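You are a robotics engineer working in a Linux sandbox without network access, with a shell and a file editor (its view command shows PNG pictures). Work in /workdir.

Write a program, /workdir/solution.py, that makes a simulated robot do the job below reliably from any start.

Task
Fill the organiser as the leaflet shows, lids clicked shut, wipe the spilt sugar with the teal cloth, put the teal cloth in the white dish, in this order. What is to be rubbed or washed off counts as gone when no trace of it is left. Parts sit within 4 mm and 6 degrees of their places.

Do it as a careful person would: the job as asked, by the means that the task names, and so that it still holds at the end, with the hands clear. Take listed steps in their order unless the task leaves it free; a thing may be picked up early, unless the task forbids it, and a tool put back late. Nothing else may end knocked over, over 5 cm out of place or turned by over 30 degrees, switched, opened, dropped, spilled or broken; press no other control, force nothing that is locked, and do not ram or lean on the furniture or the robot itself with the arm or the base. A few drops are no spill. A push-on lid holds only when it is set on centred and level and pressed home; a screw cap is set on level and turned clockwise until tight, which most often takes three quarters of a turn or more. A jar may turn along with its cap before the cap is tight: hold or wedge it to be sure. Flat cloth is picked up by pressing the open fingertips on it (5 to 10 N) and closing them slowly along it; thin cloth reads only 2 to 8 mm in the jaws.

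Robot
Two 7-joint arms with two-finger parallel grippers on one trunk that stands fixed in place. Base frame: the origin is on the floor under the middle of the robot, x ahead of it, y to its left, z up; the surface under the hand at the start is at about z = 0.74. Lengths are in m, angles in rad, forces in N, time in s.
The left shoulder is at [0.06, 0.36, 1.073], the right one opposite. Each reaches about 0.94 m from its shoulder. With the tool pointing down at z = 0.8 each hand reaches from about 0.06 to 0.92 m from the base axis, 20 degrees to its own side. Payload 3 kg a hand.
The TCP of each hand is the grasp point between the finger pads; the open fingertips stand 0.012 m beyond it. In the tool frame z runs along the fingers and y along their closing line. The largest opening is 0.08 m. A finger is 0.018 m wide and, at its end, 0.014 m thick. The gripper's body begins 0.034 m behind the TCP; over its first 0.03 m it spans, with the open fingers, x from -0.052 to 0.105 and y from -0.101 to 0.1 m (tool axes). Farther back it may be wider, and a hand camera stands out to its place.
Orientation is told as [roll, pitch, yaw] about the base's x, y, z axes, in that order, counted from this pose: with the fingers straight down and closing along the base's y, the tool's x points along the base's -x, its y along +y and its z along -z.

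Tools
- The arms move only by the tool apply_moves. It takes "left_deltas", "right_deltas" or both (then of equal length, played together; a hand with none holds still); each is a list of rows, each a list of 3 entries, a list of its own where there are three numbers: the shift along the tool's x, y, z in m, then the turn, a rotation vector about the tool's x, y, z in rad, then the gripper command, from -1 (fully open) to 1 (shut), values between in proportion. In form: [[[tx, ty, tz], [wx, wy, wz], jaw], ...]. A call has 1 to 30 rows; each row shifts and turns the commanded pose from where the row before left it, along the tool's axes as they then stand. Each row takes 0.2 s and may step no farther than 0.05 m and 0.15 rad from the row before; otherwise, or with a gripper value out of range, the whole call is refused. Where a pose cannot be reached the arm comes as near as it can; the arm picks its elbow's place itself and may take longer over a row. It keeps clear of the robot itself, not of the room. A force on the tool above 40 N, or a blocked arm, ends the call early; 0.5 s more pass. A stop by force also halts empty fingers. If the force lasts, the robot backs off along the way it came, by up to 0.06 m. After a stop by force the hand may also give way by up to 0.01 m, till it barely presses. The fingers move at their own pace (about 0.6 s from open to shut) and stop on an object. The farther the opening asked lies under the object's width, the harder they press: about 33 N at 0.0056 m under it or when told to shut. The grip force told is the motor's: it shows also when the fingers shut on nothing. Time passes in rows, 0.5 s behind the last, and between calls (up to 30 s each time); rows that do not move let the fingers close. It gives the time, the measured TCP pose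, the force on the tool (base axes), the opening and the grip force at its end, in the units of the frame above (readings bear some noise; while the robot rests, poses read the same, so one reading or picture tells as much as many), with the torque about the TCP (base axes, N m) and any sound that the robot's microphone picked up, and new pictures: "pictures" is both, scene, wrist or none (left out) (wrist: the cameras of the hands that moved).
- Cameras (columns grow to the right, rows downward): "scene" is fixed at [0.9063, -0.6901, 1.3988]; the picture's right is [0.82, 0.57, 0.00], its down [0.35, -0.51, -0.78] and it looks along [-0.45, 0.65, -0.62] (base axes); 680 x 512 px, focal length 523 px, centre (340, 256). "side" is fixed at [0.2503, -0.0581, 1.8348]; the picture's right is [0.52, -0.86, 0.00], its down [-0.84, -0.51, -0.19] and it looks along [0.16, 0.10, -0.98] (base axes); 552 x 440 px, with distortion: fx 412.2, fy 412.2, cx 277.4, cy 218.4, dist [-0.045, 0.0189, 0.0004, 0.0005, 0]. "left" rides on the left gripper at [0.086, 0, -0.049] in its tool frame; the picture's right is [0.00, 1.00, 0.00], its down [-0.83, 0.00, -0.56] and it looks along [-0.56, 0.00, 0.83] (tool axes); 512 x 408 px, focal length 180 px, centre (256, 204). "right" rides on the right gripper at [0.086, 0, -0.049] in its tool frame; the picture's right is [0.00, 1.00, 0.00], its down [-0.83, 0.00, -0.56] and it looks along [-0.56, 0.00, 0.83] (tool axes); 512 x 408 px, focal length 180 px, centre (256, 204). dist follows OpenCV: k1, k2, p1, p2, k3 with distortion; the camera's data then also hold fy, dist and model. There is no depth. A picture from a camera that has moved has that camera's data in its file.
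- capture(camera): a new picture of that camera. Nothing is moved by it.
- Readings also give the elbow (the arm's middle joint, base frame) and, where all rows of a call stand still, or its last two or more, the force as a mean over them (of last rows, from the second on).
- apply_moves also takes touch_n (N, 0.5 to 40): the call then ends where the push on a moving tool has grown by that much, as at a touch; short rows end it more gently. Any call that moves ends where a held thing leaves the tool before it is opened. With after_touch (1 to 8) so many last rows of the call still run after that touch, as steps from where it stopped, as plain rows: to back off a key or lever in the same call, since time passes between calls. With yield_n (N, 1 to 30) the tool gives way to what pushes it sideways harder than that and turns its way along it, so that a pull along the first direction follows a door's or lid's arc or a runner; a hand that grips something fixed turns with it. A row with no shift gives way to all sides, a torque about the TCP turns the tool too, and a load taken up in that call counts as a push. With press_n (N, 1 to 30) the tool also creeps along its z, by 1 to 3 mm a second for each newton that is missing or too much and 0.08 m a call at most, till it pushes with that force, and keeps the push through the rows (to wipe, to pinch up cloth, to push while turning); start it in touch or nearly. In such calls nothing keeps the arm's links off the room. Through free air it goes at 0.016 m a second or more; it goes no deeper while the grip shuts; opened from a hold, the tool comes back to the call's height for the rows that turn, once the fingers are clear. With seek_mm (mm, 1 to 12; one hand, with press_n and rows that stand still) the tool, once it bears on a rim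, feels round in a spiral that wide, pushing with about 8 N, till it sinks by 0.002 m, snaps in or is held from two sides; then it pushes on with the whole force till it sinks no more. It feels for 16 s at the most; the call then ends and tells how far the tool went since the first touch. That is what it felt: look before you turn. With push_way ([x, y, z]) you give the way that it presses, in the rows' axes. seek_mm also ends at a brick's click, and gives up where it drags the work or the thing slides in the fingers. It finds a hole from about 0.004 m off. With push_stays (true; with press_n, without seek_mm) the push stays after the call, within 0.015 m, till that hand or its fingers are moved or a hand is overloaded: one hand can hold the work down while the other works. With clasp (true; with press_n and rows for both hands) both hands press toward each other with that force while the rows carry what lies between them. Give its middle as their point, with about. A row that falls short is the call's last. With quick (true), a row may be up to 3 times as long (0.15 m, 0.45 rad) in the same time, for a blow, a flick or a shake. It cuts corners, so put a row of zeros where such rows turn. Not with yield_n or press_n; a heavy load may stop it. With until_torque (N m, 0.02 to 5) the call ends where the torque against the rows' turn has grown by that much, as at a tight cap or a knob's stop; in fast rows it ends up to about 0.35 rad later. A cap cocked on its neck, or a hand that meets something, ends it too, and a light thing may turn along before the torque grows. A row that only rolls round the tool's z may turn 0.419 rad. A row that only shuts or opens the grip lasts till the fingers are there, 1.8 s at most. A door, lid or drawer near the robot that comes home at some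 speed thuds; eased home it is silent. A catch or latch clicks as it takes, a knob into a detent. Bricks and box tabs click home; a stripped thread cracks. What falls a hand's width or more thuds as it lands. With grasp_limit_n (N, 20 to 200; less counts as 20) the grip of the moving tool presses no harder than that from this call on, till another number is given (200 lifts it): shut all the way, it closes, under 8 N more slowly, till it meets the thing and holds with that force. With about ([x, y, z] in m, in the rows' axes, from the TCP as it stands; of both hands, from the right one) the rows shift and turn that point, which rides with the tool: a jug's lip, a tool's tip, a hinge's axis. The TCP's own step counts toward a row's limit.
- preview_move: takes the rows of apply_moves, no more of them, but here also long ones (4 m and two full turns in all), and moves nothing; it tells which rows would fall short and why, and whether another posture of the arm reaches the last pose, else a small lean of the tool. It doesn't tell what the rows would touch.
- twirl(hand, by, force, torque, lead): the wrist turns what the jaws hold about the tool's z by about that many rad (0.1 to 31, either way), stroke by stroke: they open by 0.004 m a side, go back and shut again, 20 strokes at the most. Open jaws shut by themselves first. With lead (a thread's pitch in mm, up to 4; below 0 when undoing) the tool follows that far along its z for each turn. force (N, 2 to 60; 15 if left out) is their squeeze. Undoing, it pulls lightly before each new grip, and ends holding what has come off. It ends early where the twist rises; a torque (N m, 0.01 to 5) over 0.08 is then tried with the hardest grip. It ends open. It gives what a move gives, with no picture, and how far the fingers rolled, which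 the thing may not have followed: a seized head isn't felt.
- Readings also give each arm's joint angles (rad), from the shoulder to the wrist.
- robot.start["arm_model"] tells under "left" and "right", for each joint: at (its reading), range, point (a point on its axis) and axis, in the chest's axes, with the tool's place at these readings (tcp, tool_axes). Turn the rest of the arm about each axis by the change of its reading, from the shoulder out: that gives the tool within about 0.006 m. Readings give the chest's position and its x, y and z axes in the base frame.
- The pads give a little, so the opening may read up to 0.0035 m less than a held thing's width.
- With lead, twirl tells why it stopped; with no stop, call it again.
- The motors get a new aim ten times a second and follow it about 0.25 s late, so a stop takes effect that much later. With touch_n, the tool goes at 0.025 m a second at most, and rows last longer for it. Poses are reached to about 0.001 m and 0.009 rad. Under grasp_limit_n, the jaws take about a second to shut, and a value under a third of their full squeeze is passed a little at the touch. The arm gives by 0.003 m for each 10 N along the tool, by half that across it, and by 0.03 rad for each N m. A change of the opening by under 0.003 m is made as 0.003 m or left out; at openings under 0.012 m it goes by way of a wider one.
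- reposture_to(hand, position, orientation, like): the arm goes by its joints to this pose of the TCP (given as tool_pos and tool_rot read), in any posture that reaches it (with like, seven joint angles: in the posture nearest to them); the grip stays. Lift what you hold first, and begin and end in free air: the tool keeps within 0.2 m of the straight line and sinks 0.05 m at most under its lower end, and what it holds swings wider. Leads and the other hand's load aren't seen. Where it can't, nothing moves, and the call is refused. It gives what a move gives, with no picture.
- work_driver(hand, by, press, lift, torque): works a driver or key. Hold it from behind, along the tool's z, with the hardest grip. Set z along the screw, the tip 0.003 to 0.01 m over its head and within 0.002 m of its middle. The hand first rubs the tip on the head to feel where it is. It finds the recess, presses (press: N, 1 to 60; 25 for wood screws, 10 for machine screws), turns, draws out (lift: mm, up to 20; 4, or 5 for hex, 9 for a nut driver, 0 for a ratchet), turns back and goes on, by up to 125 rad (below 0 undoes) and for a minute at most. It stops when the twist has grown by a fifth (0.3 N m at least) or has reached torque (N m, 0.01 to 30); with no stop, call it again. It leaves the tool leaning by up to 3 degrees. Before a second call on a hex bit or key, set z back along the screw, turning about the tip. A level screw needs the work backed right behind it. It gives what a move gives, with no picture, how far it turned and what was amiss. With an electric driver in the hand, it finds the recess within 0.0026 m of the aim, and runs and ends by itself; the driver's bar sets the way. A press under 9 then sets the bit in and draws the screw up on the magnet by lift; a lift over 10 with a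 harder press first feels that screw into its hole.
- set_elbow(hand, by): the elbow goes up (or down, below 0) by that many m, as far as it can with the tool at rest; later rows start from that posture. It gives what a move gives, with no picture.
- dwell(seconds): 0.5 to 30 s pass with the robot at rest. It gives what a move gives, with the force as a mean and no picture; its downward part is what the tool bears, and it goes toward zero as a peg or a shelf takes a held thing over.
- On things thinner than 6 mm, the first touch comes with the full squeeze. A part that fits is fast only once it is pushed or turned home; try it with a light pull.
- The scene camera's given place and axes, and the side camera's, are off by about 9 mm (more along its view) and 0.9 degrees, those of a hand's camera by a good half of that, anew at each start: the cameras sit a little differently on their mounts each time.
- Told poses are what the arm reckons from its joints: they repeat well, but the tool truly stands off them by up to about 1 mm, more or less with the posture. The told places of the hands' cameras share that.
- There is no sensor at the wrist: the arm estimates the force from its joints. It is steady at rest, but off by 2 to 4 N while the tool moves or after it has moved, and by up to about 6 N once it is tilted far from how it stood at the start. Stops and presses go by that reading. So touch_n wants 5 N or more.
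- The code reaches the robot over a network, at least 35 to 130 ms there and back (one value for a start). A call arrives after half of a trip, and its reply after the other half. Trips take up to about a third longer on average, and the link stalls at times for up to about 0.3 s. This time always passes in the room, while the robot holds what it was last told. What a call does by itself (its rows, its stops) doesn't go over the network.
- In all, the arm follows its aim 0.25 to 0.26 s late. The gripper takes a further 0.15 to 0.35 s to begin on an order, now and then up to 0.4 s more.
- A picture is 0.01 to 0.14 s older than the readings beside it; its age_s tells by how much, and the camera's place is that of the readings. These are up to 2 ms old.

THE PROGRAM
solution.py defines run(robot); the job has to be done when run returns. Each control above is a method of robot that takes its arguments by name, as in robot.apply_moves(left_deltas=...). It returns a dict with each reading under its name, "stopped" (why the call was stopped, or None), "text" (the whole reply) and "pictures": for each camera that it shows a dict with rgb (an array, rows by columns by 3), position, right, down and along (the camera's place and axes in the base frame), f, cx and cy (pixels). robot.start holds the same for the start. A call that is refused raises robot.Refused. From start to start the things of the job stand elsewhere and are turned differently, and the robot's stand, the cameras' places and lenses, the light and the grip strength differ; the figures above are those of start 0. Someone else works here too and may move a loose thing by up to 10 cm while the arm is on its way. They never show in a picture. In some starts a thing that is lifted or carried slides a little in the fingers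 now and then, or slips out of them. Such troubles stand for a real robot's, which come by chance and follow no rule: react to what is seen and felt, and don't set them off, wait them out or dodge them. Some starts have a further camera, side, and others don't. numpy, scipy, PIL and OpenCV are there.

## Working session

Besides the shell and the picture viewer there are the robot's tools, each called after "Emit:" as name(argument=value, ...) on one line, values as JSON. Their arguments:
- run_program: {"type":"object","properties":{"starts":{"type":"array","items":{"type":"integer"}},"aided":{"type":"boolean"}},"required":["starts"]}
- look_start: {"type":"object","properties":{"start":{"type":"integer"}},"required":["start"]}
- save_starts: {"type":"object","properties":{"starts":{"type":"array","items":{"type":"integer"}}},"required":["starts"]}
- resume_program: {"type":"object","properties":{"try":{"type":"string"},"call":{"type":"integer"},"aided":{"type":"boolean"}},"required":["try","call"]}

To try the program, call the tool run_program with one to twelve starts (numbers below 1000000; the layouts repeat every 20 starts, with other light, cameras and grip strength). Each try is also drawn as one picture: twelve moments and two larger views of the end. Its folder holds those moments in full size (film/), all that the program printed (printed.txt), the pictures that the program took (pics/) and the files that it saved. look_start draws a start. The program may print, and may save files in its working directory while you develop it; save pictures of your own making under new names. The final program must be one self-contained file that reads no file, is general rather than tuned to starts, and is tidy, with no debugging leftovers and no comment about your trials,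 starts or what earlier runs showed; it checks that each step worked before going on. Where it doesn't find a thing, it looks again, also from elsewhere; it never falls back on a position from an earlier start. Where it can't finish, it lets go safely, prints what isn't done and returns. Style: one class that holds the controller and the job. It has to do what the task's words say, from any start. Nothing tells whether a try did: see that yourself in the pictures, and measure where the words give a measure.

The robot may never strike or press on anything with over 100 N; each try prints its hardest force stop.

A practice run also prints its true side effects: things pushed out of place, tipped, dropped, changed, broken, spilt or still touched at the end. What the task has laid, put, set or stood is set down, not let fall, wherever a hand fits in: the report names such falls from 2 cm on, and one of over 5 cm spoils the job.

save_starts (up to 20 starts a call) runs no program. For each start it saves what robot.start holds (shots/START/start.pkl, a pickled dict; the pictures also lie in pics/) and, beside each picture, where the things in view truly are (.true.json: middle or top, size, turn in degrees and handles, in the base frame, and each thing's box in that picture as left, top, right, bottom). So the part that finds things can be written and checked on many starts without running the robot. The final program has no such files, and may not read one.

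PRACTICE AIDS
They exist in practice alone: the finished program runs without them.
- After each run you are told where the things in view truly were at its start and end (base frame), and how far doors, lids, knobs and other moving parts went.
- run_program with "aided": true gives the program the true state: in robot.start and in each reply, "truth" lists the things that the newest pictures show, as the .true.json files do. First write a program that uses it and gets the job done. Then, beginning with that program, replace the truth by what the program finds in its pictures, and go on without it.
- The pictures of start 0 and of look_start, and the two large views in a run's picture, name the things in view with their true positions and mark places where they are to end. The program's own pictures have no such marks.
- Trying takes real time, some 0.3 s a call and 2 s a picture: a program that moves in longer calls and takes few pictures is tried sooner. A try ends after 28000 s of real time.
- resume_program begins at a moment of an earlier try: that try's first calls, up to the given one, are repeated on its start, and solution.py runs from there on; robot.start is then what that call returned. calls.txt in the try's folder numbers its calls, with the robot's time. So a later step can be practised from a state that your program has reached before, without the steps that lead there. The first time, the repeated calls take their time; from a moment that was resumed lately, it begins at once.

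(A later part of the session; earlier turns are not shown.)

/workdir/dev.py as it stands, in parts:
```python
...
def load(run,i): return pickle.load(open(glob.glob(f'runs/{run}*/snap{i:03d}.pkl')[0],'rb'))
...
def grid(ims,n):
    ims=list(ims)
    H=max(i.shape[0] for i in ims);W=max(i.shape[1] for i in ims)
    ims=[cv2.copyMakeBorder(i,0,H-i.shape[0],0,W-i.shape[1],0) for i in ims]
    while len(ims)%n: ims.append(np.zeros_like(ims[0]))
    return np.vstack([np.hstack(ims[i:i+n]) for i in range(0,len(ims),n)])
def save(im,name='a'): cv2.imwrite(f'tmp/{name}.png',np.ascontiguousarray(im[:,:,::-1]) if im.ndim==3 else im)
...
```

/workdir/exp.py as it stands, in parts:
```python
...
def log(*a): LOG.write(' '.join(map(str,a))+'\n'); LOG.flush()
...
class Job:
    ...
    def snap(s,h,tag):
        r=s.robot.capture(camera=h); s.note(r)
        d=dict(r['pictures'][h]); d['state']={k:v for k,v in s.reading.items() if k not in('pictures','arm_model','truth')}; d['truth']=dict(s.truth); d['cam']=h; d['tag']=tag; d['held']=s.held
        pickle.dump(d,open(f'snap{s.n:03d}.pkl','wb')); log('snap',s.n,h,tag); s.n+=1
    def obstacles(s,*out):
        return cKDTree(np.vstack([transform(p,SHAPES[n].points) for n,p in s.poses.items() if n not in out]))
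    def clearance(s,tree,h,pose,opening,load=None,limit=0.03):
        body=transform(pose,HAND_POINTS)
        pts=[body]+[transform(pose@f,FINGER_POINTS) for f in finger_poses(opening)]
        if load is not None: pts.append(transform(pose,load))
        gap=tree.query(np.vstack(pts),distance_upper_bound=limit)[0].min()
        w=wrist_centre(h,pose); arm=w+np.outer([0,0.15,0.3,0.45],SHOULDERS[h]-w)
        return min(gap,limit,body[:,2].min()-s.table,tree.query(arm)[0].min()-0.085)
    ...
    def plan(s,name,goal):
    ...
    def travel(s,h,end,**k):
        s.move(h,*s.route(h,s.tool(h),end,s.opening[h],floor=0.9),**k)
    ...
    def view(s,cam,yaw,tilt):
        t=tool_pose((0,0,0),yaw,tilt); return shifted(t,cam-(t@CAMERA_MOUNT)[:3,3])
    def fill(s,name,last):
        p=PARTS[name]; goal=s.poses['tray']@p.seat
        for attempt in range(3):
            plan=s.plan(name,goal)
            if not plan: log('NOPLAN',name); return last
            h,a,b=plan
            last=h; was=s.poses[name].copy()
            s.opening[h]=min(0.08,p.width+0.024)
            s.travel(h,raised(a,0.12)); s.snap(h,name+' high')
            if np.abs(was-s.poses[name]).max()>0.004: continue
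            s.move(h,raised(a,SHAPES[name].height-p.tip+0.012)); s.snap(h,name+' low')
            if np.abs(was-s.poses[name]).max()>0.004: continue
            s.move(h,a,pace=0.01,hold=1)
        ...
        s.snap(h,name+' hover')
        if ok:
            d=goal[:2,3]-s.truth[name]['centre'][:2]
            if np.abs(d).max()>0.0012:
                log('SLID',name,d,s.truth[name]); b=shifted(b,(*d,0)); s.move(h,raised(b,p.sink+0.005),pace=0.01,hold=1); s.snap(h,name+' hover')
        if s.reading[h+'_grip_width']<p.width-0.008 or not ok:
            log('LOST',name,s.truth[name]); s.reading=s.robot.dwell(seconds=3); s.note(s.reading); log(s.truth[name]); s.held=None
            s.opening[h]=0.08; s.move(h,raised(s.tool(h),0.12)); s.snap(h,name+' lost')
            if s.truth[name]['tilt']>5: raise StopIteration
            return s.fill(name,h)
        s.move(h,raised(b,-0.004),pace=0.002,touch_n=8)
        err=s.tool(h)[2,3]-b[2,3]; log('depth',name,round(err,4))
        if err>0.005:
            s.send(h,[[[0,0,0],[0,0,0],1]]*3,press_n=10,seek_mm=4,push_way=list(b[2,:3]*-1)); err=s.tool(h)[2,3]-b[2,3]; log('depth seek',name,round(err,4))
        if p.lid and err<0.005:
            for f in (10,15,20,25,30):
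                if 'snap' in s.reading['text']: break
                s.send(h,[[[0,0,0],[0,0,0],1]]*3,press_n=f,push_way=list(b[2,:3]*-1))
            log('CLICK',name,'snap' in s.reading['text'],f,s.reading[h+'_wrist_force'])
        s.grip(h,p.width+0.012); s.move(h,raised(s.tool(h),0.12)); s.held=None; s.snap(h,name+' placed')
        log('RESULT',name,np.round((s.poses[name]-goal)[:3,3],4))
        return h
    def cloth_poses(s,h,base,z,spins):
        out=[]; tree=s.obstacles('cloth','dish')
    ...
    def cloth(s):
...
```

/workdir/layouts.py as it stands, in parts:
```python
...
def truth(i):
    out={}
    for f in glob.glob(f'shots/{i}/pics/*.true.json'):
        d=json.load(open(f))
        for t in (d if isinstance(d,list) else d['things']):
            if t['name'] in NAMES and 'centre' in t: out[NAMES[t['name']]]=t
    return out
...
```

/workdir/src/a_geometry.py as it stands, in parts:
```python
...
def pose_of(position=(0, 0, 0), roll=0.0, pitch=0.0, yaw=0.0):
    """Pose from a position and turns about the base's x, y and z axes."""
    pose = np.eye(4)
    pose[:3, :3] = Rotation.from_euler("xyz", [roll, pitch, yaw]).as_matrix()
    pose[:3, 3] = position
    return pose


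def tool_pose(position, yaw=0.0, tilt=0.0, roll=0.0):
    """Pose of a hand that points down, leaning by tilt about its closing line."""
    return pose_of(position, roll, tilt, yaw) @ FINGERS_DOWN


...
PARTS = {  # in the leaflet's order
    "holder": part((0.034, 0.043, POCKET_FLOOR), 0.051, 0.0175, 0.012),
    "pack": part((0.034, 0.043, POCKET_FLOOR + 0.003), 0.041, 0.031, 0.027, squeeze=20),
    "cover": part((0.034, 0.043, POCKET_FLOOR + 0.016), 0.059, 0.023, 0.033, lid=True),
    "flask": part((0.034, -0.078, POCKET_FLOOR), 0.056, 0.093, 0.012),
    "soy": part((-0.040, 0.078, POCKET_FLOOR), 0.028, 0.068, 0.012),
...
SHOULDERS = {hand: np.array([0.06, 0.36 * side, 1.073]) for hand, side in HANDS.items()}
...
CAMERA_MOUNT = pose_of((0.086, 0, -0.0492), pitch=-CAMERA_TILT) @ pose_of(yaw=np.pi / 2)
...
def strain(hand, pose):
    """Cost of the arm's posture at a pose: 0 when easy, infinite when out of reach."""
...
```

View /workdir/runs/011_start10/film.png

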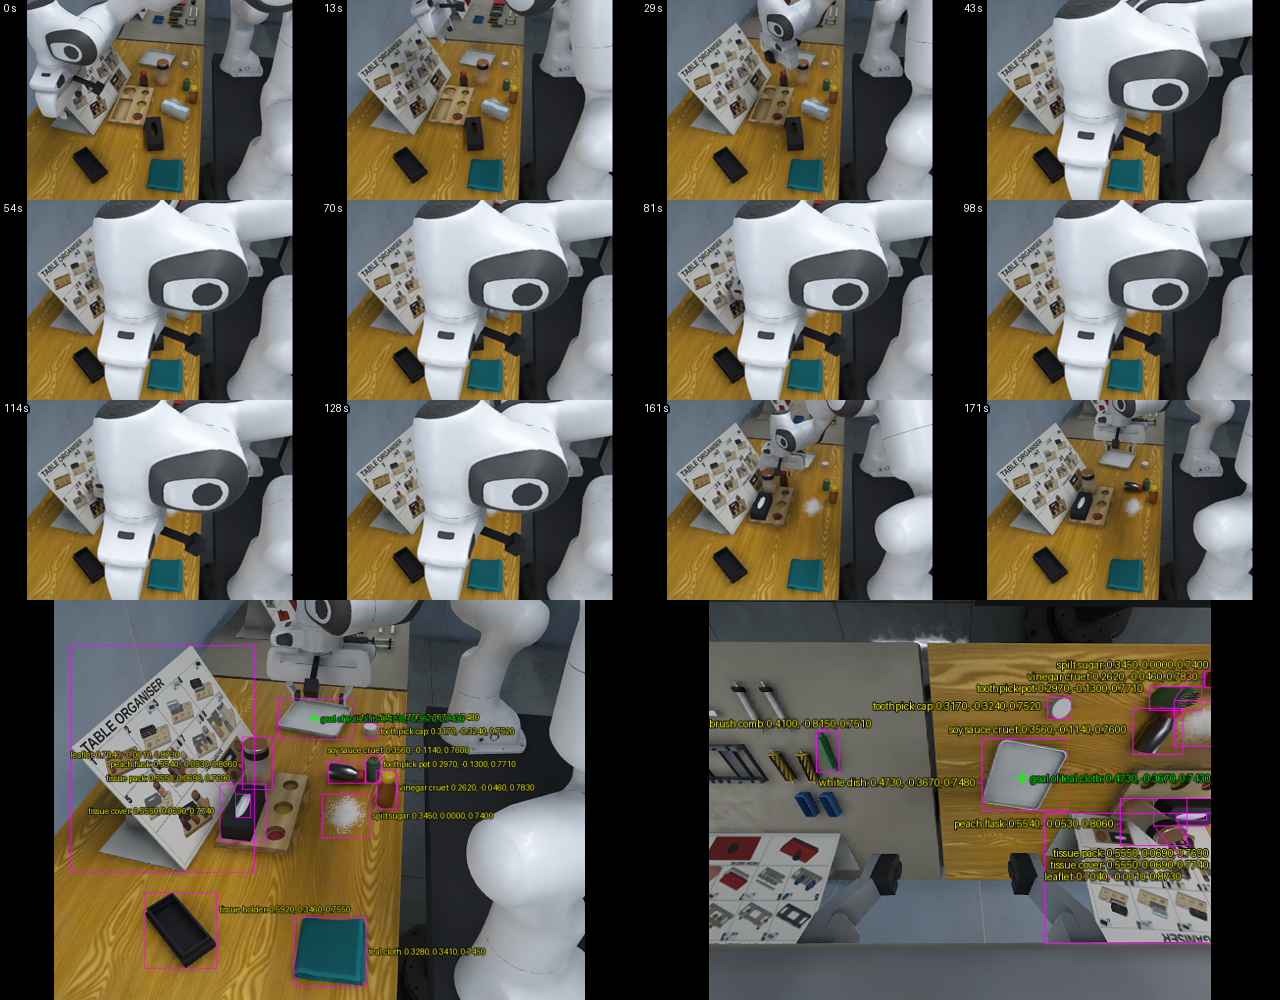

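```bash
cd /workdir && grep -B7 -A3 "^LOST" runs/011_start10/log.txt | grep -v snap | cut -c1-290; echo; grep -B5 -A2 "^LOST" runs/011_start1/log.txt | grep -v snap| cut -c1-290;  echo; tail -28 runs/011_start1/log.txt | cut -c1-200
```

```text
   r 87.4 [0.3967, 0.1846, 0.809] [0.0, 0.147, 1.819] F [2.3, -2.2, 0.7] w 0.08 0.0   
   r 89.1 [0.3961, 0.1836, 0.7766] [0.0, 0.147, 1.819] F [0.7, -1.4, 0.8] w 0.08 0.0   
   r 91.0 [0.3962, 0.1836, 0.7764] [0.002, 0.15, 1.818] F [1.1, -1.6, 0.3] w 0.0591 42.9   
   r 92.6 [0.3959, 0.1844, 0.8063] [-0.004, 0.15, 1.81] F [1.6, -1.4, -2.2] w 0.0 29.9 touch ['stopped in row 2 (right hand): the held thing left the tool; the commanded pose is now the measured one'] ('cover', array([ 0.0001, -0.0004, -0.0443]), 0)
LOST cover {'name': 'tissue cover', 'centre': [0.396, 0.184, 0.762], 'size': [0.131, 0.059, 0.044], 'yaw': -76.0, 'tilt': 0, 'foot_top_z': [0.74, 0.784]}
{'name': 'tissue cover', 'centre': [0.396, 0.184, 0.762], 'size': [0.131, 0.059, 0.044], 'yaw': -76.0, 'tilt': 0, 'foot_top_z': [0.74, 0.784]}
   r 97.5 [0.3955, 0.1841, 0.9271] [-0.007, 0.154, 1.808] F [0.5, -1.1, -2.4] w 0.0796 0.1   
--
   l 161.4 [0.501, -0.1198, 0.8198] [0.003, 0.004, -1.577] F [1.4, 0.8, -0.3] w 0.0521 0.0   
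   l 163.1 [0.501, -0.1199, 0.8198] [0.003, 0.004, -1.577] F [1.4, 0.8, -0.2] w 0.0283 43.1   
   l 164.2 [0.501, -0.1199, 0.8491] [-0.007, 0.003, -1.569] F [2.4, 1.2, -0.3] w 0.0283 42.8   ('soy', array([-0.001 , -0.0011, -0.0361]), 1)
   l 166.2 [0.4159, -0.0696, 0.863] [0.0, 0.001, -1.567] F [1.2, -0.4, 0.1] w 0.0038 0.1 touch ['stopped in row 6 (left hand): the held thing left the tool; the commanded pose is now the measured one'] ('soy', array([-0.0599, -0.0444, -0.103 ]), 90)
LOST soy {'name': 'soy sauce cruet', 'centre': [0.356, -0.114, 0.76], 'size': [0.04, 0.04, 0.086], 'yaw': 84.0, 'tilt': 90, 'foot_top_z': [0.734, 0.786]}
{'name': 'soy sauce cruet', 'centre': [0.356, -0.114, 0.76], 'size': [0.04, 0.04, 0.086], 'yaw': 84.0, 'tilt': 90, 'foot_top_z': [0.734, 0.786]}
   l 171.2 [0.416, -0.0688, 0.9833] [0.005, -0.002, -1.569] F [0.7, 0.6, 0.9] w 0.08 0.1   

   r 145.8 [0.5169, 0.0703, 0.8453] [-0.002, -0.002, 1.536] F [-0.8, -1.7, 1.4] w 0.0547 37.7   
   r 146.8 [0.5168, 0.0695, 0.8744] [-0.003, -0.002, 1.536] F [-0.3, -1.1, -2.2] w 0.0547 37.9   ('flask', array([ 0.0002, -0.0005, -0.0454]), 0)
   r 150.7 [0.621, -0.1493, 0.8883] [0.007, -0.002, 1.571] F [0.4, 0.2, 2.3] w 0.0 20.5 touch ['stopped in row 14 (right hand): the held thing left the tool; the commanded pose is now the measured one'] ('flask', array([-0.072 ,  0.0573, -0.0883]), 0)
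LOST flask {'name': 'peach flask', 'centre': [0.549, -0.092, 0.8], 'size': [0.056, 0.056, 0.12], 'yaw': 102.0, 'tilt': 0, 'foot_top_z': [0.74, 0.86]}
{'name': 'peach flask', 'centre': [0.549, -0.092, 0.8], 'size': [0.056, 0.056, 0.12], 'yaw': 102.0, 'tilt': 0, 'foot_top_z': [0.74, 0.86]}
   r 155.7 [0.6211, -0.1488, 1.0084] [0.005, -0.002, 1.573] F [-2.0, -1.0, 1.2] w 0.08 0.1   

   l 297.5 [0.485, 0.0012, 0.7757] [0.003, 0.002, -0.007] F [1.4, 2.0, 0.7] w 0.0101 37.6   ('cloth', array([ 0.    , -0.0022, -0.0137]), None)
   l 299.7 [0.4868, -0.0003, 0.7674] [0.003, -0.002, 0.0] F [1.8, 0.0, 2.0] w 0.0101 37.6 touch  ('cloth', array([-0.0008, -0.0027, -0.0114]), None)
   l 303.1 [0.4847, -0.1996, 0.765] [-0.002, 0.002, 0.004] F [2.3, 3.1, 4.5] w 0.0101 37.0   ('cloth', array([-0.0007, -0.0014, -0.011 ]), None)
   l 306.9 [0.5107, -0.0021, 0.763] [-0.012, 0.002, 0.001] F [1.9, -3.4, 6.9] w 0.0103 38.2   ('cloth', array([-0.0007, -0.0029, -0.01  ]), None)
   l 309.4 [0.5105, -0.0022, 0.9188] [-0.002, 0.005, 0.002] F [1.8, 2.5, -1.8] w 0.0101 37.3   ('cloth', array([-0.0005, -0.0018, -0.0138]), None)
snap 65 left sugar after
RELAY cloth
   l 311.5 [0.4947, -0.099, 0.7752] [-0.002, -0.005, -0.005] F [1.5, -0.1, -2.5] w 0.0101 37.4   ('cloth', array([ 0.0003, -0.003 , -0.0132]), None)
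   l 313.7 [0.4952, -0.1, 0.7659] [0.0, -0.005, -0.005] F [3.2, 1.9, 0.4] w 0.0101 37.4 touch  ('cloth', array([-0.0002, -0.003 , -0.0109]), None)
   l 314.9 [0.4949, -0.0998, 0.7654] [0.0, -0.005, -0.005] F [2.3, 2.2, -1.5] w 0.0301 0.1   ('cloth', array([ 0.0001, -0.0022, -0.0114]), None)
   l 317.1 [0.4957, -0.0996, 0.9056] [0.0, -0.005, -0.005] F [3.0, -0.2, 0.0] w 0.0301 0.1   ('cloth', array([ 0.0043,  0.0116, -0.1566]), None)
snap 66 left cloth down
   l 322.5 [0.3578, 0.5183, 1.0821] [0.002, 0.0, 0.005] F [3.1, -0.4, -0.2] w 0.0301 0.0   
   r 327.1 [0.494, -0.1007, 0.8998] [-0.002, -0.002, -0.002] F [-0.9, -0.9, 2.0] w 0.08 0.2   
snap 67 right cloth again
   r 329.4 [0.4994, -0.0882, 0.7806] [0.004, 0.003, 0.0] F [-1.3, 0.3, 1.4] w 0.08 0.0   
   r 333.1 [0.5, -0.0872, 0.7588] [-0.003, 0.002, -0.002] F [-1.3, -0.1, 3.4] w 0.08 0.1 touch  
   r 337.1 [0.5006, -0.0872, 0.7585] [0.003, -0.005, 0.004] F [-1.4, 0.6, 8.0] w 0.0108 35.0   ('cloth', array([ 0.0024,  0.0012, -0.0035]), None)
   r 338.7 [0.4994, -0.0874, 0.8546] [-0.005, 0.0, 0.004] F [-1.7, -0.1, -0.6] w 0.0099 31.5   ('cloth', array([ 0.0026,  0.0014, -0.0056]), None)
snap 68 right cloth lifted
   r 343.6 [0.6776, -0.4155, 0.8945] [0.002, 0.0, -0.054] F [-0.8, -1.1, 0.1] w 0.0099 31.6   ('cloth', array([ 0.0024,  0.0005, -0.0055]), None)
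snap 69 right dish high
   r 345.1 [0.6784, -0.4151, 0.7851] [0.002, -0.002, -0.054] F [-1.4, -1.5, 1.1] w 0.0099 31.5   ('cloth', array([ 0.0026,  0.0011, -0.0051]), None)
   r 348.4 [0.679, -0.4154, 0.7664] [0.002, -0.002, -0.054] F [-1.2, -2.9, 4.1] w 0.0101 32.3 touch  ('cloth', array([ 0.003 ,  0.0014, -0.0044]), None)
   r 349.6 [0.6779, -0.4144, 0.7654] [0.0, 0.007, -0.054] F [-0.8, -2.2, 0.9] w 0.04 0.2   ('cloth', array([ 0.0041,  0.0024, -0.0074]), None)
   r 351.8 [0.6773, -0.4144, 0.9055] [0.0, 0.001, -0.049] F [-0.3, -0.2, 1.9] w 0.04 0.1   ('cloth', array([ 0.0057,  0.0064, -0.1485]), None)
snap 70 right cloth placed
CLOTH {'name': 'teal cloth', 'centre': [0.683, -0.408, 0.757], 'corners': [[0.622, -0.434, 0.759], [0.712, -0.47, 0.75], [0.749, -0.378, 0.745], [0.643, -0.357, 0.745]], 'top_z': 0.787, 'own_corners':
```

```bash
cd /workdir
python - <<'EOF'
from dev import *
ims=[]
for f in sorted(glob.glob('runs/011_start1/snap*.pkl')):
    c=pickle.load(open(f,'rb'))
    if 'hover' in c['tag'] and len(ims)<9:
        im=c['rgb'].copy(); cv2.putText(im,f[-7:-4]+c['tag'],(5,15),0,0.5,(255,255,255),1); ims.append(im)
save(grid(ims,3))
EOF
```

```text
(no output)
```

View /workdir/tmp/a.png

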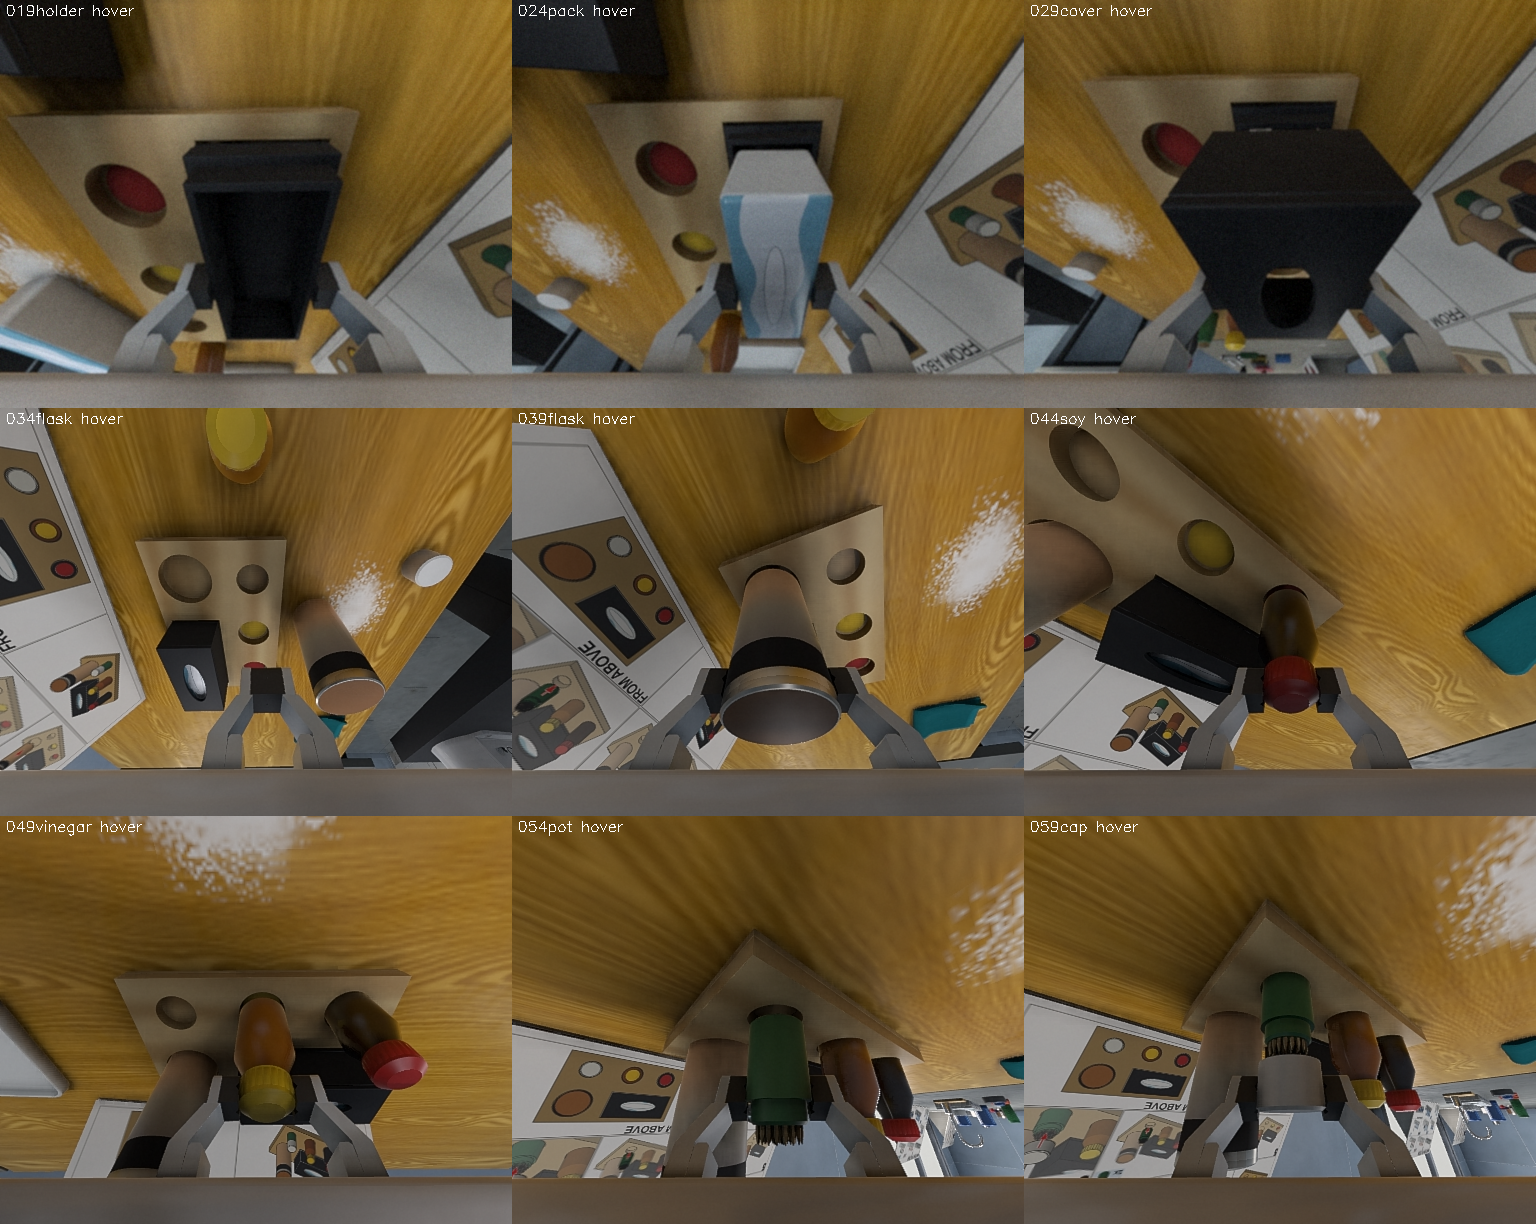

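```bash
cd /workdir && python - <<'EOF'
s=open('exp.py').read()
s=s.replace("""            if s.truth[name]['tilt']>5: raise StopIteration
""","""            if s.truth[name]['tilt']>5:
                c=np.array(s.truth[name]['centre']); s.poses[name]=pose_of(c-(0,0,0.03))
                for turn in (-0.9,0,0.9):
                    o=c-SHOULDERS[h]; yaw=np.arctan2(o[1],o[0])+turn
                    t=tool_pose((0,0,0),yaw,0.3)@CAMERA_MOUNT; v=s.view(c-t[:3,2]*0.28,yaw,0.3)
                    if strain(h,v)<1 and s.clearance(s.obstacles(),h,v,0.08)>=0.03: s.travel(h,v,hold=1); s.snap(h,name+' lying')
                return h
""")
s=s.replace("""            if not plan: log('NOPLAN',name); return last""","""            if not plan and name=='holder':
                goal=pose_of(s.poses['tray'][:3,3]+(-0.08,0.2,0),yaw=np.pi/2); plan=s.plan(name,goal); log('RELAY holder'); relay=True
            if not plan: log('NOPLAN',name); return last""")
s=s.replace("p=PARTS[name]; goal=s.poses['tray']@p.seat\n","p=PARTS[name]; goal=s.poses['tray']@p.seat; relay=False\n")
s=s.replace("""        log('RESULT',name,np.round((s.poses[name]-goal)[:3,3],4))
""","""        log('RESULT',name,np.round((s.poses[name]-goal)[:3,3],4))
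        if relay: return s.fill(name,h)
""")
open('exp.py','w').write(s)
EOF
cat src/a_geometry.py exp.py > solution.py; python -c "import ast;ast.parse(open('solution.py').read())"
```

```text
(no output)
```

Emit:
run_program(starts=[23,24,25,27,28,29,31,32], aided=true)

```text
start 23: the program ran to its end; ended at 372 s after 242 calls; force stops 0; side effects: none; picture: runs/012_start23/film.png
truly, at the start (base frame, m): tissue holder middle [0.577, 0.107, 0.755], turned 6.0 degrees; tissue pack middle [0.395, 0.049, 0.763], turned -65.0 degrees; peach flask middle [0.408, -0.137, 0.8], turned -153.0 degrees; soy sauce cruet middle [0.54, -0.263, 0.783], turned 137.0 degrees; vinegar cruet middle [0.435, -0.273, 0.783], turned -103.0 degrees; toothpick pot middle [0.303, -0.35, 0.77], turned 57.0 degrees; tissue cover middle [0.579, 0.21, 0.762], turned -165.0 degrees; toothpick cap middle [0.316, -0.253, 0.752], turned -118.0 degrees; teal cloth middle [0.328, 0.241, 0.745], its own corners [[0.274, 0.293, 0.741], [0.272, 0.287, 0.744], [0.271, 0.285, 0.746], [0.279, 0.291, 0.749]], 28% lying open; spilt sugar middle [0.345, -0.1, 0.74], turned 90.0 degrees; white dish top [0.479, -0.417, 0.743], turned 81.0 degrees; white dish middle [0.479, -0.417, 0.748], turned -99.0 degrees; leaflet middle [0.793, -0.011, 0.873], turned -90.0 degrees
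truly, at the end (base frame, m): tissue holder middle [0.359, 0.495, 0.755], turned 176.0 degrees; tissue pack middle [0.359, 0.496, 0.767], turned -4.0 degrees; peach flask middle [0.554, -0.152, 0.806], turned -151.0 degrees; soy sauce cruet middle [0.48, 0.003, 0.789], turned 136.0 degrees; vinegar cruet middle [0.48, -0.074, 0.789], turned -100.0 degrees; toothpick pot middle [0.48, -0.154, 0.777], turned 100.0 degrees; tissue cover middle [0.359, 0.495, 0.778], turned -4.0 degrees; toothpick cap middle [0.48, -0.154, 0.802], turned -120.0 degrees; teal cloth middle [0.478, -0.417, 0.764], its own corners [[0.425, -0.411, 0.745], [0.423, -0.418, 0.746], [0.416, -0.41, 0.756], [0.421, -0.403, 0.756]], 17% lying open; spilt sugar middle [0.345, -0.1, 0.74], turned 90.0 degrees; white dish top [0.479, -0.417, 0.743], turned 81.0 degrees; white dish middle [0.479, -0.417, 0.748], turned -99.0 degrees

start 24: the program ran to its end; ended at 328 s after 213 calls; force stops 2, the hardest at 46 N; side effects: none; picture: runs/012_start24/film.png
truly, at the start (base frame, m): tissue holder middle [0.764, 0.077, 0.755], turned 94.0 degrees; tissue pack middle [0.463, 0.064, 0.763], turned 29.0 degrees; peach flask middle [0.456, -0.143, 0.8], turned 171.0 degrees; soy sauce cruet middle [0.427, -0.304, 0.783], turned -5.0 degrees; vinegar cruet middle [0.437, -0.059, 0.783], turned -16.0 degrees; toothpick pot middle [0.479, -0.47, 0.77], turned -23.0 degrees; tissue cover middle [0.634, 0.261, 0.762], turned -8.0 degrees; toothpick cap middle [0.552, -0.329, 0.752], turned -21.0 degrees; teal cloth middle [0.428, 0.241, 0.745], its own corners [[0.374, 0.293, 0.741], [0.372, 0.287, 0.744], [0.371, 0.285, 0.746], [0.379, 0.291, 0.749]], 28% lying open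; spilt sugar middle [0.445, -0.1, 0.74], turned 90.0 degrees; white dish top [0.707, -0.378, 0.743], turned 84.0 degrees; white dish middle [0.707, -0.378, 0.748], turned -96.0 degrees
truly, at the end (base frame, m): tissue holder middle [0.764, 0.077, 0.755], turned 94.0 degrees; tissue pack middle [0.655, -0.031, 0.769], turned 90.0 degrees; peach flask middle [0.653, -0.152, 0.806], turned 170.0 degrees; soy sauce cruet middle [0.58, 0.004, 0.789], turned 1.0 degrees; vinegar cruet middle [0.58, -0.076, 0.789], turned -10.0 degrees; toothpick pot middle [0.579, -0.153, 0.777], turned -20.0 degrees; tissue cover middle [0.655, -0.031, 0.774], turned -90.0 degrees; toothpick cap middle [0.579, -0.153, 0.802], turned -20.0 degrees; teal cloth middle [0.705, -0.379, 0.763], its own corners [[0.661, -0.342, 0.745], [0.653, -0.352, 0.747], [0.649, -0.354, 0.752], [0.656, -0.351, 0.753]], 17% lying open; spilt sugar middle [0.445, -0.1, 0.74], turned 90.0 degrees; white dish top [0.707, -0.378, 0.743], turned 84.0 degrees; white dish middle [0.707, -0.378, 0.748], turned -96.0 degrees; leaflet middle [0.913, -0.065, 0.873], turned -89.0 degrees

start 25: the program ran to its end; ended at 340 s after 230 calls; force stops 0; side effects: none; picture: runs/012_start25/film.png
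truly, at the start (base frame, m): tissue holder middle [0.828, 0.364, 0.755], turned -167.0 degrees; tissue pack middle [0.63, 0.187, 0.763], turned -105.0 degrees; peach flask middle [0.773, 0.214, 0.8], turned -60.0 degrees; soy sauce cruet middle [0.482, -0.012, 0.783], turned 171.0 degrees; vinegar cruet middle [0.524, -0.111, 0.783], turned -88.0 degrees; toothpick pot middle [0.732, -0.37, 0.77], turned 47.0 degrees; tissue cover middle [0.463, 0.114, 0.762], turned 90.0 degrees; toothpick cap middle [0.452, -0.17, 0.752], turned -152.0 degrees; teal cloth middle [0.528, 0.341, 0.745], its own corners [[0.474, 0.393, 0.741], [0.471, 0.387, 0.744], [0.471, 0.386, 0.746], [0.479, 0.391, 0.749]], 28% lying open; spilt sugar middle [0.545, 0.0, 0.74], turned 90.0 degrees; white dish top [0.669, -0.199, 0.743], turned -98.0 degrees; white dish middle [0.669, -0.199, 0.748], turned 82.0 degrees
truly, at the end (base frame, m): tissue holder middle [0.755, 0.068, 0.761], turned -90.0 degrees; tissue pack middle [0.756, 0.068, 0.773], turned -90.0 degrees; peach flask middle [0.755, -0.053, 0.806], turned -60.0 degrees; soy sauce cruet middle [0.68, 0.103, 0.789], turned 170.0 degrees; vinegar cruet middle [0.68, 0.025, 0.789], turned -90.0 degrees; toothpick pot middle [0.681, -0.053, 0.777], turned 50.0 degrees; tissue cover middle [0.755, 0.068, 0.784], turned 90.0 degrees; toothpick cap middle [0.681, -0.053, 0.802], turned -150.0 degrees; teal cloth middle [0.667, -0.198, 0.767], its own corners [[0.625, -0.217, 0.745], [0.613, -0.201, 0.745], [0.606, -0.195, 0.752], [0.611, -0.188, 0.757]], 14% lying open; spilt sugar middle [0.545, 0.0, 0.74], turned 90.0 degrees; white dish top [0.669, -0.199, 0.743], turned -98.0 degrees; white dish middle [0.669, -0.199, 0.748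], turned 82.0 degrees; leaflet middle [0.957, 0.072, 0.873], turned -85.0 degrees

start 27: the program ran to its end; ended at 342 s after 230 calls; force stops 0; side effects: none; picture: runs/012_start27/film.png
truly, at the start (base frame, m): tissue holder middle [0.741, 0.188, 0.755], turned -73.0 degrees; tissue pack middle [0.475, 0.114, 0.763], turned 113.0 degrees; peach flask middle [0.55, -0.016, 0.8], turned 125.0 degrees; soy sauce cruet middle [0.459, -0.067, 0.783], turned 76.0 degrees; vinegar cruet middle [0.454, -0.17, 0.783], turned 115.0 degrees; toothpick pot middle [0.487, -0.335, 0.77], turned 22.0 degrees; tissue cover middle [0.619, 0.18, 0.762], turned -113.0 degrees; toothpick cap middle [0.445, 0.004, 0.752], turned -28.0 degrees; teal cloth middle [0.478, 0.291, 0.745], its own corners [[0.424, 0.343, 0.741], [0.422, 0.337, 0.744], [0.421, 0.335, 0.746], [0.429, 0.341, 0.749]], 28% lying open; spilt sugar middle [0.495, -0.05, 0.74], turned 90.0 degrees; white dish top [0.648, -0.296, 0.743], turned -89.0 degrees; white dish middle [0.648, -0.296, 0.748], turned 91.0 degrees; leaflet middle [0.952, 0.017, 0.873], turned -87.0 degrees
truly, at the end (base frame, m): tissue holder middle [0.705, 0.018, 0.761], turned -90.0 degrees; tissue pack middle [0.705, 0.018, 0.773], turned 90.0 degrees; peach flask middle [0.703, -0.103, 0.806], turned 120.0 degrees; soy sauce cruet middle [0.631, 0.053, 0.789], turned 70.0 degrees; vinegar cruet middle [0.631, -0.025, 0.789], turned 120.0 degrees; toothpick pot middle [0.631, -0.104, 0.777], turned 20.0 degrees; tissue cover middle [0.705, 0.018, 0.784], turned -90.0 degrees; toothpick cap middle [0.631, -0.104, 0.802], turned -30.0 degrees; teal cloth middle [0.648, -0.295, 0.764], its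 own corners [[0.602, -0.265, 0.745], [0.597, -0.272, 0.747], [0.592, -0.27, 0.754], [0.6, -0.265, 0.754]], 16% lying open; spilt sugar middle [0.495, -0.05, 0.74], turned 90.0 degrees; white dish top [0.648, -0.296, 0.743], turned -89.0 degrees; white dish middle [0.648, -0.296, 0.748], turned 91.0 degrees; leaflet middle [0.952, 0.017, 0.873], turned -87.0 degrees

start 28: the program ran to its end; ended at 327 s after 228 calls; force stops 0; side effects: none; picture: runs/012_start28/film.png
truly, at the start (base frame, m): tissue holder middle [0.701, 0.21, 0.755], turned 34.0 degrees; tissue pack middle [0.438, 0.121, 0.763], turned 105.0 degrees; peach flask middle [0.355, -0.231, 0.8], turned 113.0 degrees; soy sauce cruet middle [0.429, -0.009, 0.783], turned 26.0 degrees; vinegar cruet middle [0.349, 0.036, 0.783], turned 153.0 degrees; toothpick pot middle [0.351, -0.079, 0.77], turned -152.0 degrees; tissue cover middle [0.549, 0.29, 0.762], turned -97.0 degrees; toothpick cap middle [0.505, -0.331, 0.752], turned 131.0 degrees; teal cloth middle [0.378, 0.291, 0.745], its own corners [[0.324, 0.343, 0.741], [0.322, 0.337, 0.744], [0.321, 0.335, 0.746], [0.329, 0.341, 0.749]], 28% lying open; spilt sugar middle [0.395, -0.05, 0.74], turned 90.0 degrees; white dish top [0.631, -0.247, 0.743], turned 90.0 degrees; white dish middle [0.631, -0.247, 0.748], turned -90.0 degrees; leaflet middle [0.84, -0.087, 0.873], turned -92.0 degrees
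truly, at the end (base frame, m): tissue holder middle [0.604, 0.019, 0.761], turned 90.0 degrees; tissue pack middle [0.604, 0.018, 0.773], turned 90.0 degrees; peach flask middle [0.604, -0.103, 0.806], turned 120.0 degrees; soy sauce cruet middle [0.529, 0.053, 0.789], turned 31.0 degrees; vinegar cruet middle [0.53, -0.026, 0.789], turned 160.0 degrees; toothpick pot middle [0.53, -0.103, 0.777], turned 169.0 degrees; tissue cover middle [0.604, 0.019, 0.784], turned -90.0 degrees; toothpick cap middle [0.53, -0.103, 0.802], turned 130.0 degrees; teal cloth middle [0.63, -0.245, 0.764], its own corners [[0.586, -0.277, 0.745], [0.588, -0.282, 0.748], [0.581, -0.283, 0.756], [0.581, -0.276, 0.758]], 17% lying open; spilt sugar middle [0.395, -0.05, 0.74], turned 90.0 degrees; white dish top [0.631, -0.247, 0.743], turned 90.0 degrees; white dish middle [0.631, -0.247, 0.748], turned -90.0 degrees; leaflet middle [0.84, -0.087, 0.873], turned -92.0 degrees

start 29: the program ran to its end; ended at 327 s after 229 calls; force stops 0; side effects: none; picture: runs/012_start29/film.png
truly, at the start (base frame, m): tissue holder middle [0.732, 0.208, 0.755], turned -133.0 degrees; tissue pack middle [0.465, 0.015, 0.763], turned 128.0 degrees; peach flask middle [0.53, -0.129, 0.8], turned -145.0 degrees; soy sauce cruet middle [0.562, -0.038, 0.783], turned -123.0 degrees; vinegar cruet middle [0.525, -0.415, 0.783], turned -44.0 degrees; toothpick pot middle [0.509, -0.312, 0.77], turned -90.0 degrees; tissue cover middle [0.606, 0.231, 0.762], turned -88.0 degrees; toothpick cap middle [0.427, -0.222, 0.752], turned -36.0 degrees; teal cloth middle [0.478, 0.291, 0.745], its own corners [[0.424, 0.343, 0.741], [0.421, 0.337, 0.744], [0.421, 0.336, 0.746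], [0.429, 0.341, 0.749]], 28% lying open; spilt sugar middle [0.495, -0.05, 0.74], turned 90.0 degrees; white dish top [0.697, -0.312, 0.743], turned -148.0 degrees; white dish middle [0.697, -0.312, 0.748], turned 32.0 degrees; leaflet middle [0.932, 0.078, 0.873], turned -91.0 degrees
truly, at the end (base frame, m): tissue holder middle [0.705, 0.019, 0.761], turned -90.0 degrees; tissue pack middle [0.705, 0.018, 0.773], turned 90.0 degrees; peach flask middle [0.704, -0.103, 0.806], turned -150.0 degrees; soy sauce cruet middle [0.631, 0.053, 0.789], turned -130.0 degrees; vinegar cruet middle [0.629, -0.025, 0.789], turned -49.0 degrees; toothpick pot middle [0.63, -0.104, 0.777], turned -90.0 degrees; tissue cover middle [0.705, 0.019, 0.784], turned -90.0 degrees; toothpick cap middle [0.63, -0.104, 0.802], turned -40.0 degrees; teal cloth middle [0.694, -0.308, 0.764], its own corners [[0.646, -0.282, 0.745], [0.641, -0.29, 0.751], [0.638, -0.284, 0.755], [0.645, -0.281, 0.756]], 16% lying open; spilt sugar middle [0.495, -0.05, 0.74], turned 90.0 degrees; white dish top [0.697, -0.312, 0.743], turned -148.0 degrees; white dish middle [0.697, -0.312, 0.748], turned 32.0 degrees

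start 31: the program ran to its end; ended at 328 s after 226 calls; force stops 0; side effects: none; picture: runs/012_start31/film.png
truly, at the start (base frame, m): tissue holder middle [0.731, 0.144, 0.755], turned 47.0 degrees; tissue pack middle [0.462, 0.072, 0.763], turned 108.0 degrees; peach flask middle [0.536, -0.177, 0.8], turned -124.0 degrees; soy sauce cruet middle [0.568, -0.001, 0.783], turned 53.0 degrees; vinegar cruet middle [0.632, -0.231, 0.783], turned -63.0 degrees; toothpick pot middle [0.482, -0.327, 0.77], turned 79.0 degrees; tissue cover middle [0.681, 0.339, 0.762], turned -69.0 degrees; toothpick cap middle [0.41, -0.2, 0.752], turned -45.0 degrees; teal cloth middle [0.478, 0.241, 0.745], its own corners [[0.424, 0.293, 0.741], [0.421, 0.287, 0.744], [0.421, 0.286, 0.746], [0.429, 0.291, 0.749]], 28% lying open; spilt sugar middle [0.495, -0.1, 0.74], turned 90.0 degrees; white dish top [0.663, -0.461, 0.743], turned 98.0 degrees; white dish middle [0.663, -0.461, 0.748], turned -82.0 degrees
truly, at the end (base frame, m): tissue holder middle [0.704, -0.033, 0.761], turned 90.0 degrees; tissue pack middle [0.703, -0.034, 0.773], turned 90.0 degrees; peach flask middle [0.705, -0.154, 0.806], turned -130.0 degrees; soy sauce cruet middle [0.629, 0.003, 0.789], turned 50.0 degrees; vinegar cruet middle [0.631, -0.074, 0.789], turned -70.0 degrees; toothpick pot middle [0.631, -0.154, 0.777], turned 80.0 degrees; tissue cover middle [0.704, -0.033, 0.784], turned -90.0 degrees; toothpick cap middle [0.631, -0.154, 0.802], turned -50.0 degrees; teal cloth middle [0.663, -0.463, 0.763], its own corners [[0.612, -0.444, 0.745], [0.61, -0.445, 0.749], [0.604, -0.443, 0.752], [0.61, -0.438, 0.755]], 18% lying open; spilt sugar middle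 [0.495, -0.1, 0.74], turned 90.0 degrees; white dish top [0.663, -0.461, 0.743], turned 98.0 degrees; white dish middle [0.663, -0.461, 0.748], turned -82.0 degrees

start 32: the program crashed; ended at 278 s after 183 calls; force stops 0; side effects: none; picture: runs/012_start32/film.png
truly, at the start (base frame, m): tissue holder middle [0.792, 0.26, 0.755], turned 92.0 degrees; tissue pack middle [0.459, 0.079, 0.763], turned -76.0 degrees; peach flask middle [0.467, -0.044, 0.8], turned -146.0 degrees; soy sauce cruet middle [0.695, -0.164, 0.783], turned -39.0 degrees; vinegar cruet middle [0.397, -0.195, 0.783], turned -135.0 degrees; toothpick pot middle [0.559, -0.138, 0.77], turned 20.0 degrees; tissue cover middle [0.589, 0.34, 0.762], turned -78.0 degrees; toothpick cap middle [0.473, -0.182, 0.752], turned -87.0 degrees; teal cloth middle [0.428, 0.341, 0.745], its own corners [[0.374, 0.393, 0.741], [0.371, 0.387, 0.744], [0.371, 0.386, 0.746], [0.379, 0.391, 0.749]], 28% lying open; spilt sugar middle [0.445, 0.0, 0.74], turned 90.0 degrees; white dish top [0.519, -0.341, 0.743], turned 103.0 degrees; white dish middle [0.519, -0.341, 0.748], turned -77.0 degrees
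truly, at the end (base frame, m): tissue holder middle [0.46, 0.141, 0.785], turned -165.0 degrees; tissue pack middle [0.46, 0.14, 0.767], turned 15.0 degrees; peach flask middle [0.654, -0.052, 0.806], turned -140.0 degrees; soy sauce cruet middle [0.579, 0.103, 0.789], turned -40.0 degrees; vinegar cruet middle [0.58, 0.026, 0.789], turned -129.0 degrees; toothpick pot middle [0.581, -0.053, 0.777], turned 20.0 degrees; tissue cover middle [0.46, 0.141, 0.762], turned 15.0 degrees; toothpick cap middle [0.581, -0.053, 0.802], turned -82.0 degrees; teal cloth middle [0.409, 0.203, 0.754], its own corners [[0.337, 0.116, 0.742], [0.389, 0.242, 0.741], [0.46, 0.329, 0.753], [0.35, 0.172, 0.741]], 34% lying open; spilt sugar middle [0.445, 0.0, 0.74], turned 90.0 degrees; white dish top [0.519, -0.341, 0.743], turned 103.0 degrees; leaflet middle [0.901, -0.035, 0.873], turned -92.0 degrees; white dish middle [0.519, -0.341, 0.748], turned -77.0 degrees
Traceback (most recent call last):
  File "solution.py", line 471, in run
    s.cloth()
    ~~~~~~~^^
  File "solution.py", line 417, in cloth
    a=s.cloth_poses(h,s.poses['cloth'],0.755,np.arange(4)*np.pi/2)[0]
      ~~~~~~~~~~~~~~~~~~~~~~~~~~~~~~~~~~~~~~~~~~~~~~~~~~~~~~~~~~~~^^^
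IndexError: list index out of range
```

```bash
cd /workdir; for s in 23 24 25 27 28 29 31 32; do echo "== $s"; grep -E "MOVED|LOST|NOPLAN|SLID|CLICK|RELAY|plans holder|preview|depth seek|passed its limit|heard: [^s]" runs/012_start$s/log.txt | cut -c1-230; done
```

```text
== 23
plans holder 29
LOST holder {'name': 'tissue holder', 'centre': [0.56, 0.041, 0.773], 'size': [0.131, 0.059, 0.03], 'yaw': 52.0, 'tilt': 0, 'foot_top_z': [0.758, 0.788]}
plans holder 31
CLICK cover True 25 [-2.1, 2.3, 18.9]
  MOVED pack [0.554, -0.032, 0.773] [0.551, -0.032, 0.776] 6 t 155.4
  MOVED holder [0.553, -0.032, 0.764] [0.547, -0.031, 0.87] 0 t 156.6
  MOVED pack [0.551, -0.032, 0.776] [0.549, -0.031, 0.882] 0 t 156.6
  MOVED holder [0.548, -0.032, 0.871] [0.358, 0.514, 1.044] 0 t 163.8
  MOVED pack [0.549, -0.031, 0.883] [0.358, 0.515, 1.056] 0 t 163.8
  MOVED cover [0.548, -0.032, 0.894] [0.358, 0.514, 1.067] 0 t 163.8
  MOVED holder [0.358, 0.514, 1.044] [0.359, 0.495, 0.755] 0 t 168.1
  MOVED pack [0.358, 0.515, 1.056] [0.359, 0.496, 0.767] 0 t 168.1
  MOVED cover [0.358, 0.514, 1.067] [0.359, 0.495, 0.778] 0 t 168.1
   r 168.1 [0.4086, -0.138, 0.9671] [0.003, -0.3, 1.515] F [-1.6, 0.2, 0.2] w 0.0796 0.0  ['heard: thud'] 
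CLICK cap True 20 [-2.6, 4.2, 14.2]
RELAY cloth
== 24
plans holder 0
plans holder 0
RELAY holder
NOPLAN holder
   l 115.5 [0.6543, -0.0324, 0.7707] [0.002, 0.002, -1.57] F [-0.1, 2.9, 0.6] w 0.0589 25.2 touch ['stopped in row 3 (left hand): the force on the tool passed its limit at 40 N (the readings are from after the stop); the commanded
   l 117.0 [0.6548, -0.0325, 0.7707] [0.0, 0.002, -1.57] F [-2.0, 2.6, 4.2] w 0.0589 25.5 touch ['stopped in row 3 (left hand): the force on the tool passed its limit at 46 N (the readings are from after the stop); the commanded p
CLICK cover False 30 [-2.0, 2.6, 4.2]
CLICK cap True 15 [0.0, 1.0, 10.4]
RELAY cloth
== 25
plans holder 5
CLICK cover True 30 [-7.9, 2.5, 23.3]
CLICK cap True 30 [-8.9, 9.6, 30.1]
RELAY cloth
== 27
plans holder 7
CLICK cover True 25 [-7.2, 5.1, 18.3]
CLICK cap True 30 [-3.5, 4.9, 25.4]
RELAY cloth
== 28
plans holder 19
CLICK cover True 25 [-4.3, 1.5, 17.9]
CLICK cap True 30 [0.2, -1.7, 23.1]
RELAY cloth
== 29
plans holder 14
CLICK cover True 30 [-7.0, 4.1, 22.2]
CLICK cap True 30 [-5.6, 7.6, 24.0]
RELAY cloth
== 31
plans holder 16
CLICK cover True 20 [-0.7, 1.4, 12.5]
CLICK cap True 20 [-0.9, 2.5, 15.8]
RELAY cloth
== 32
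plans holder 13
CLICK cover True 25 [-2.9, 2.4, 19.0]
  MOVED holder [0.653, 0.067, 0.763] [0.648, 0.068, 0.871] 0 t 131.5
  MOVED pack [0.651, 0.068, 0.775] [0.648, 0.068, 0.883] 0 t 131.5
  MOVED holder [0.648, 0.068, 0.871] [0.46, 0.141, 0.785] 180 t 138.7
  MOVED pack [0.648, 0.068, 0.883] [0.46, 0.14, 0.767] 180 t 138.7
  MOVED cover [0.647, 0.068, 0.894] [0.46, 0.141, 0.762] 180 t 138.7
  MOVED cloth [0.428, 0.341, 0.745] [0.409, 0.203, 0.754] None t 138.7
   l 138.7 [0.3586, 0.5203, 1.078] [-0.007, -0.002, 0.007] F [0.9, 0.9, -0.9] w 0.0708 0.0  ['heard: thud'] 
CLICK cap True 20 [-4.2, 5.5, 15.0]
```

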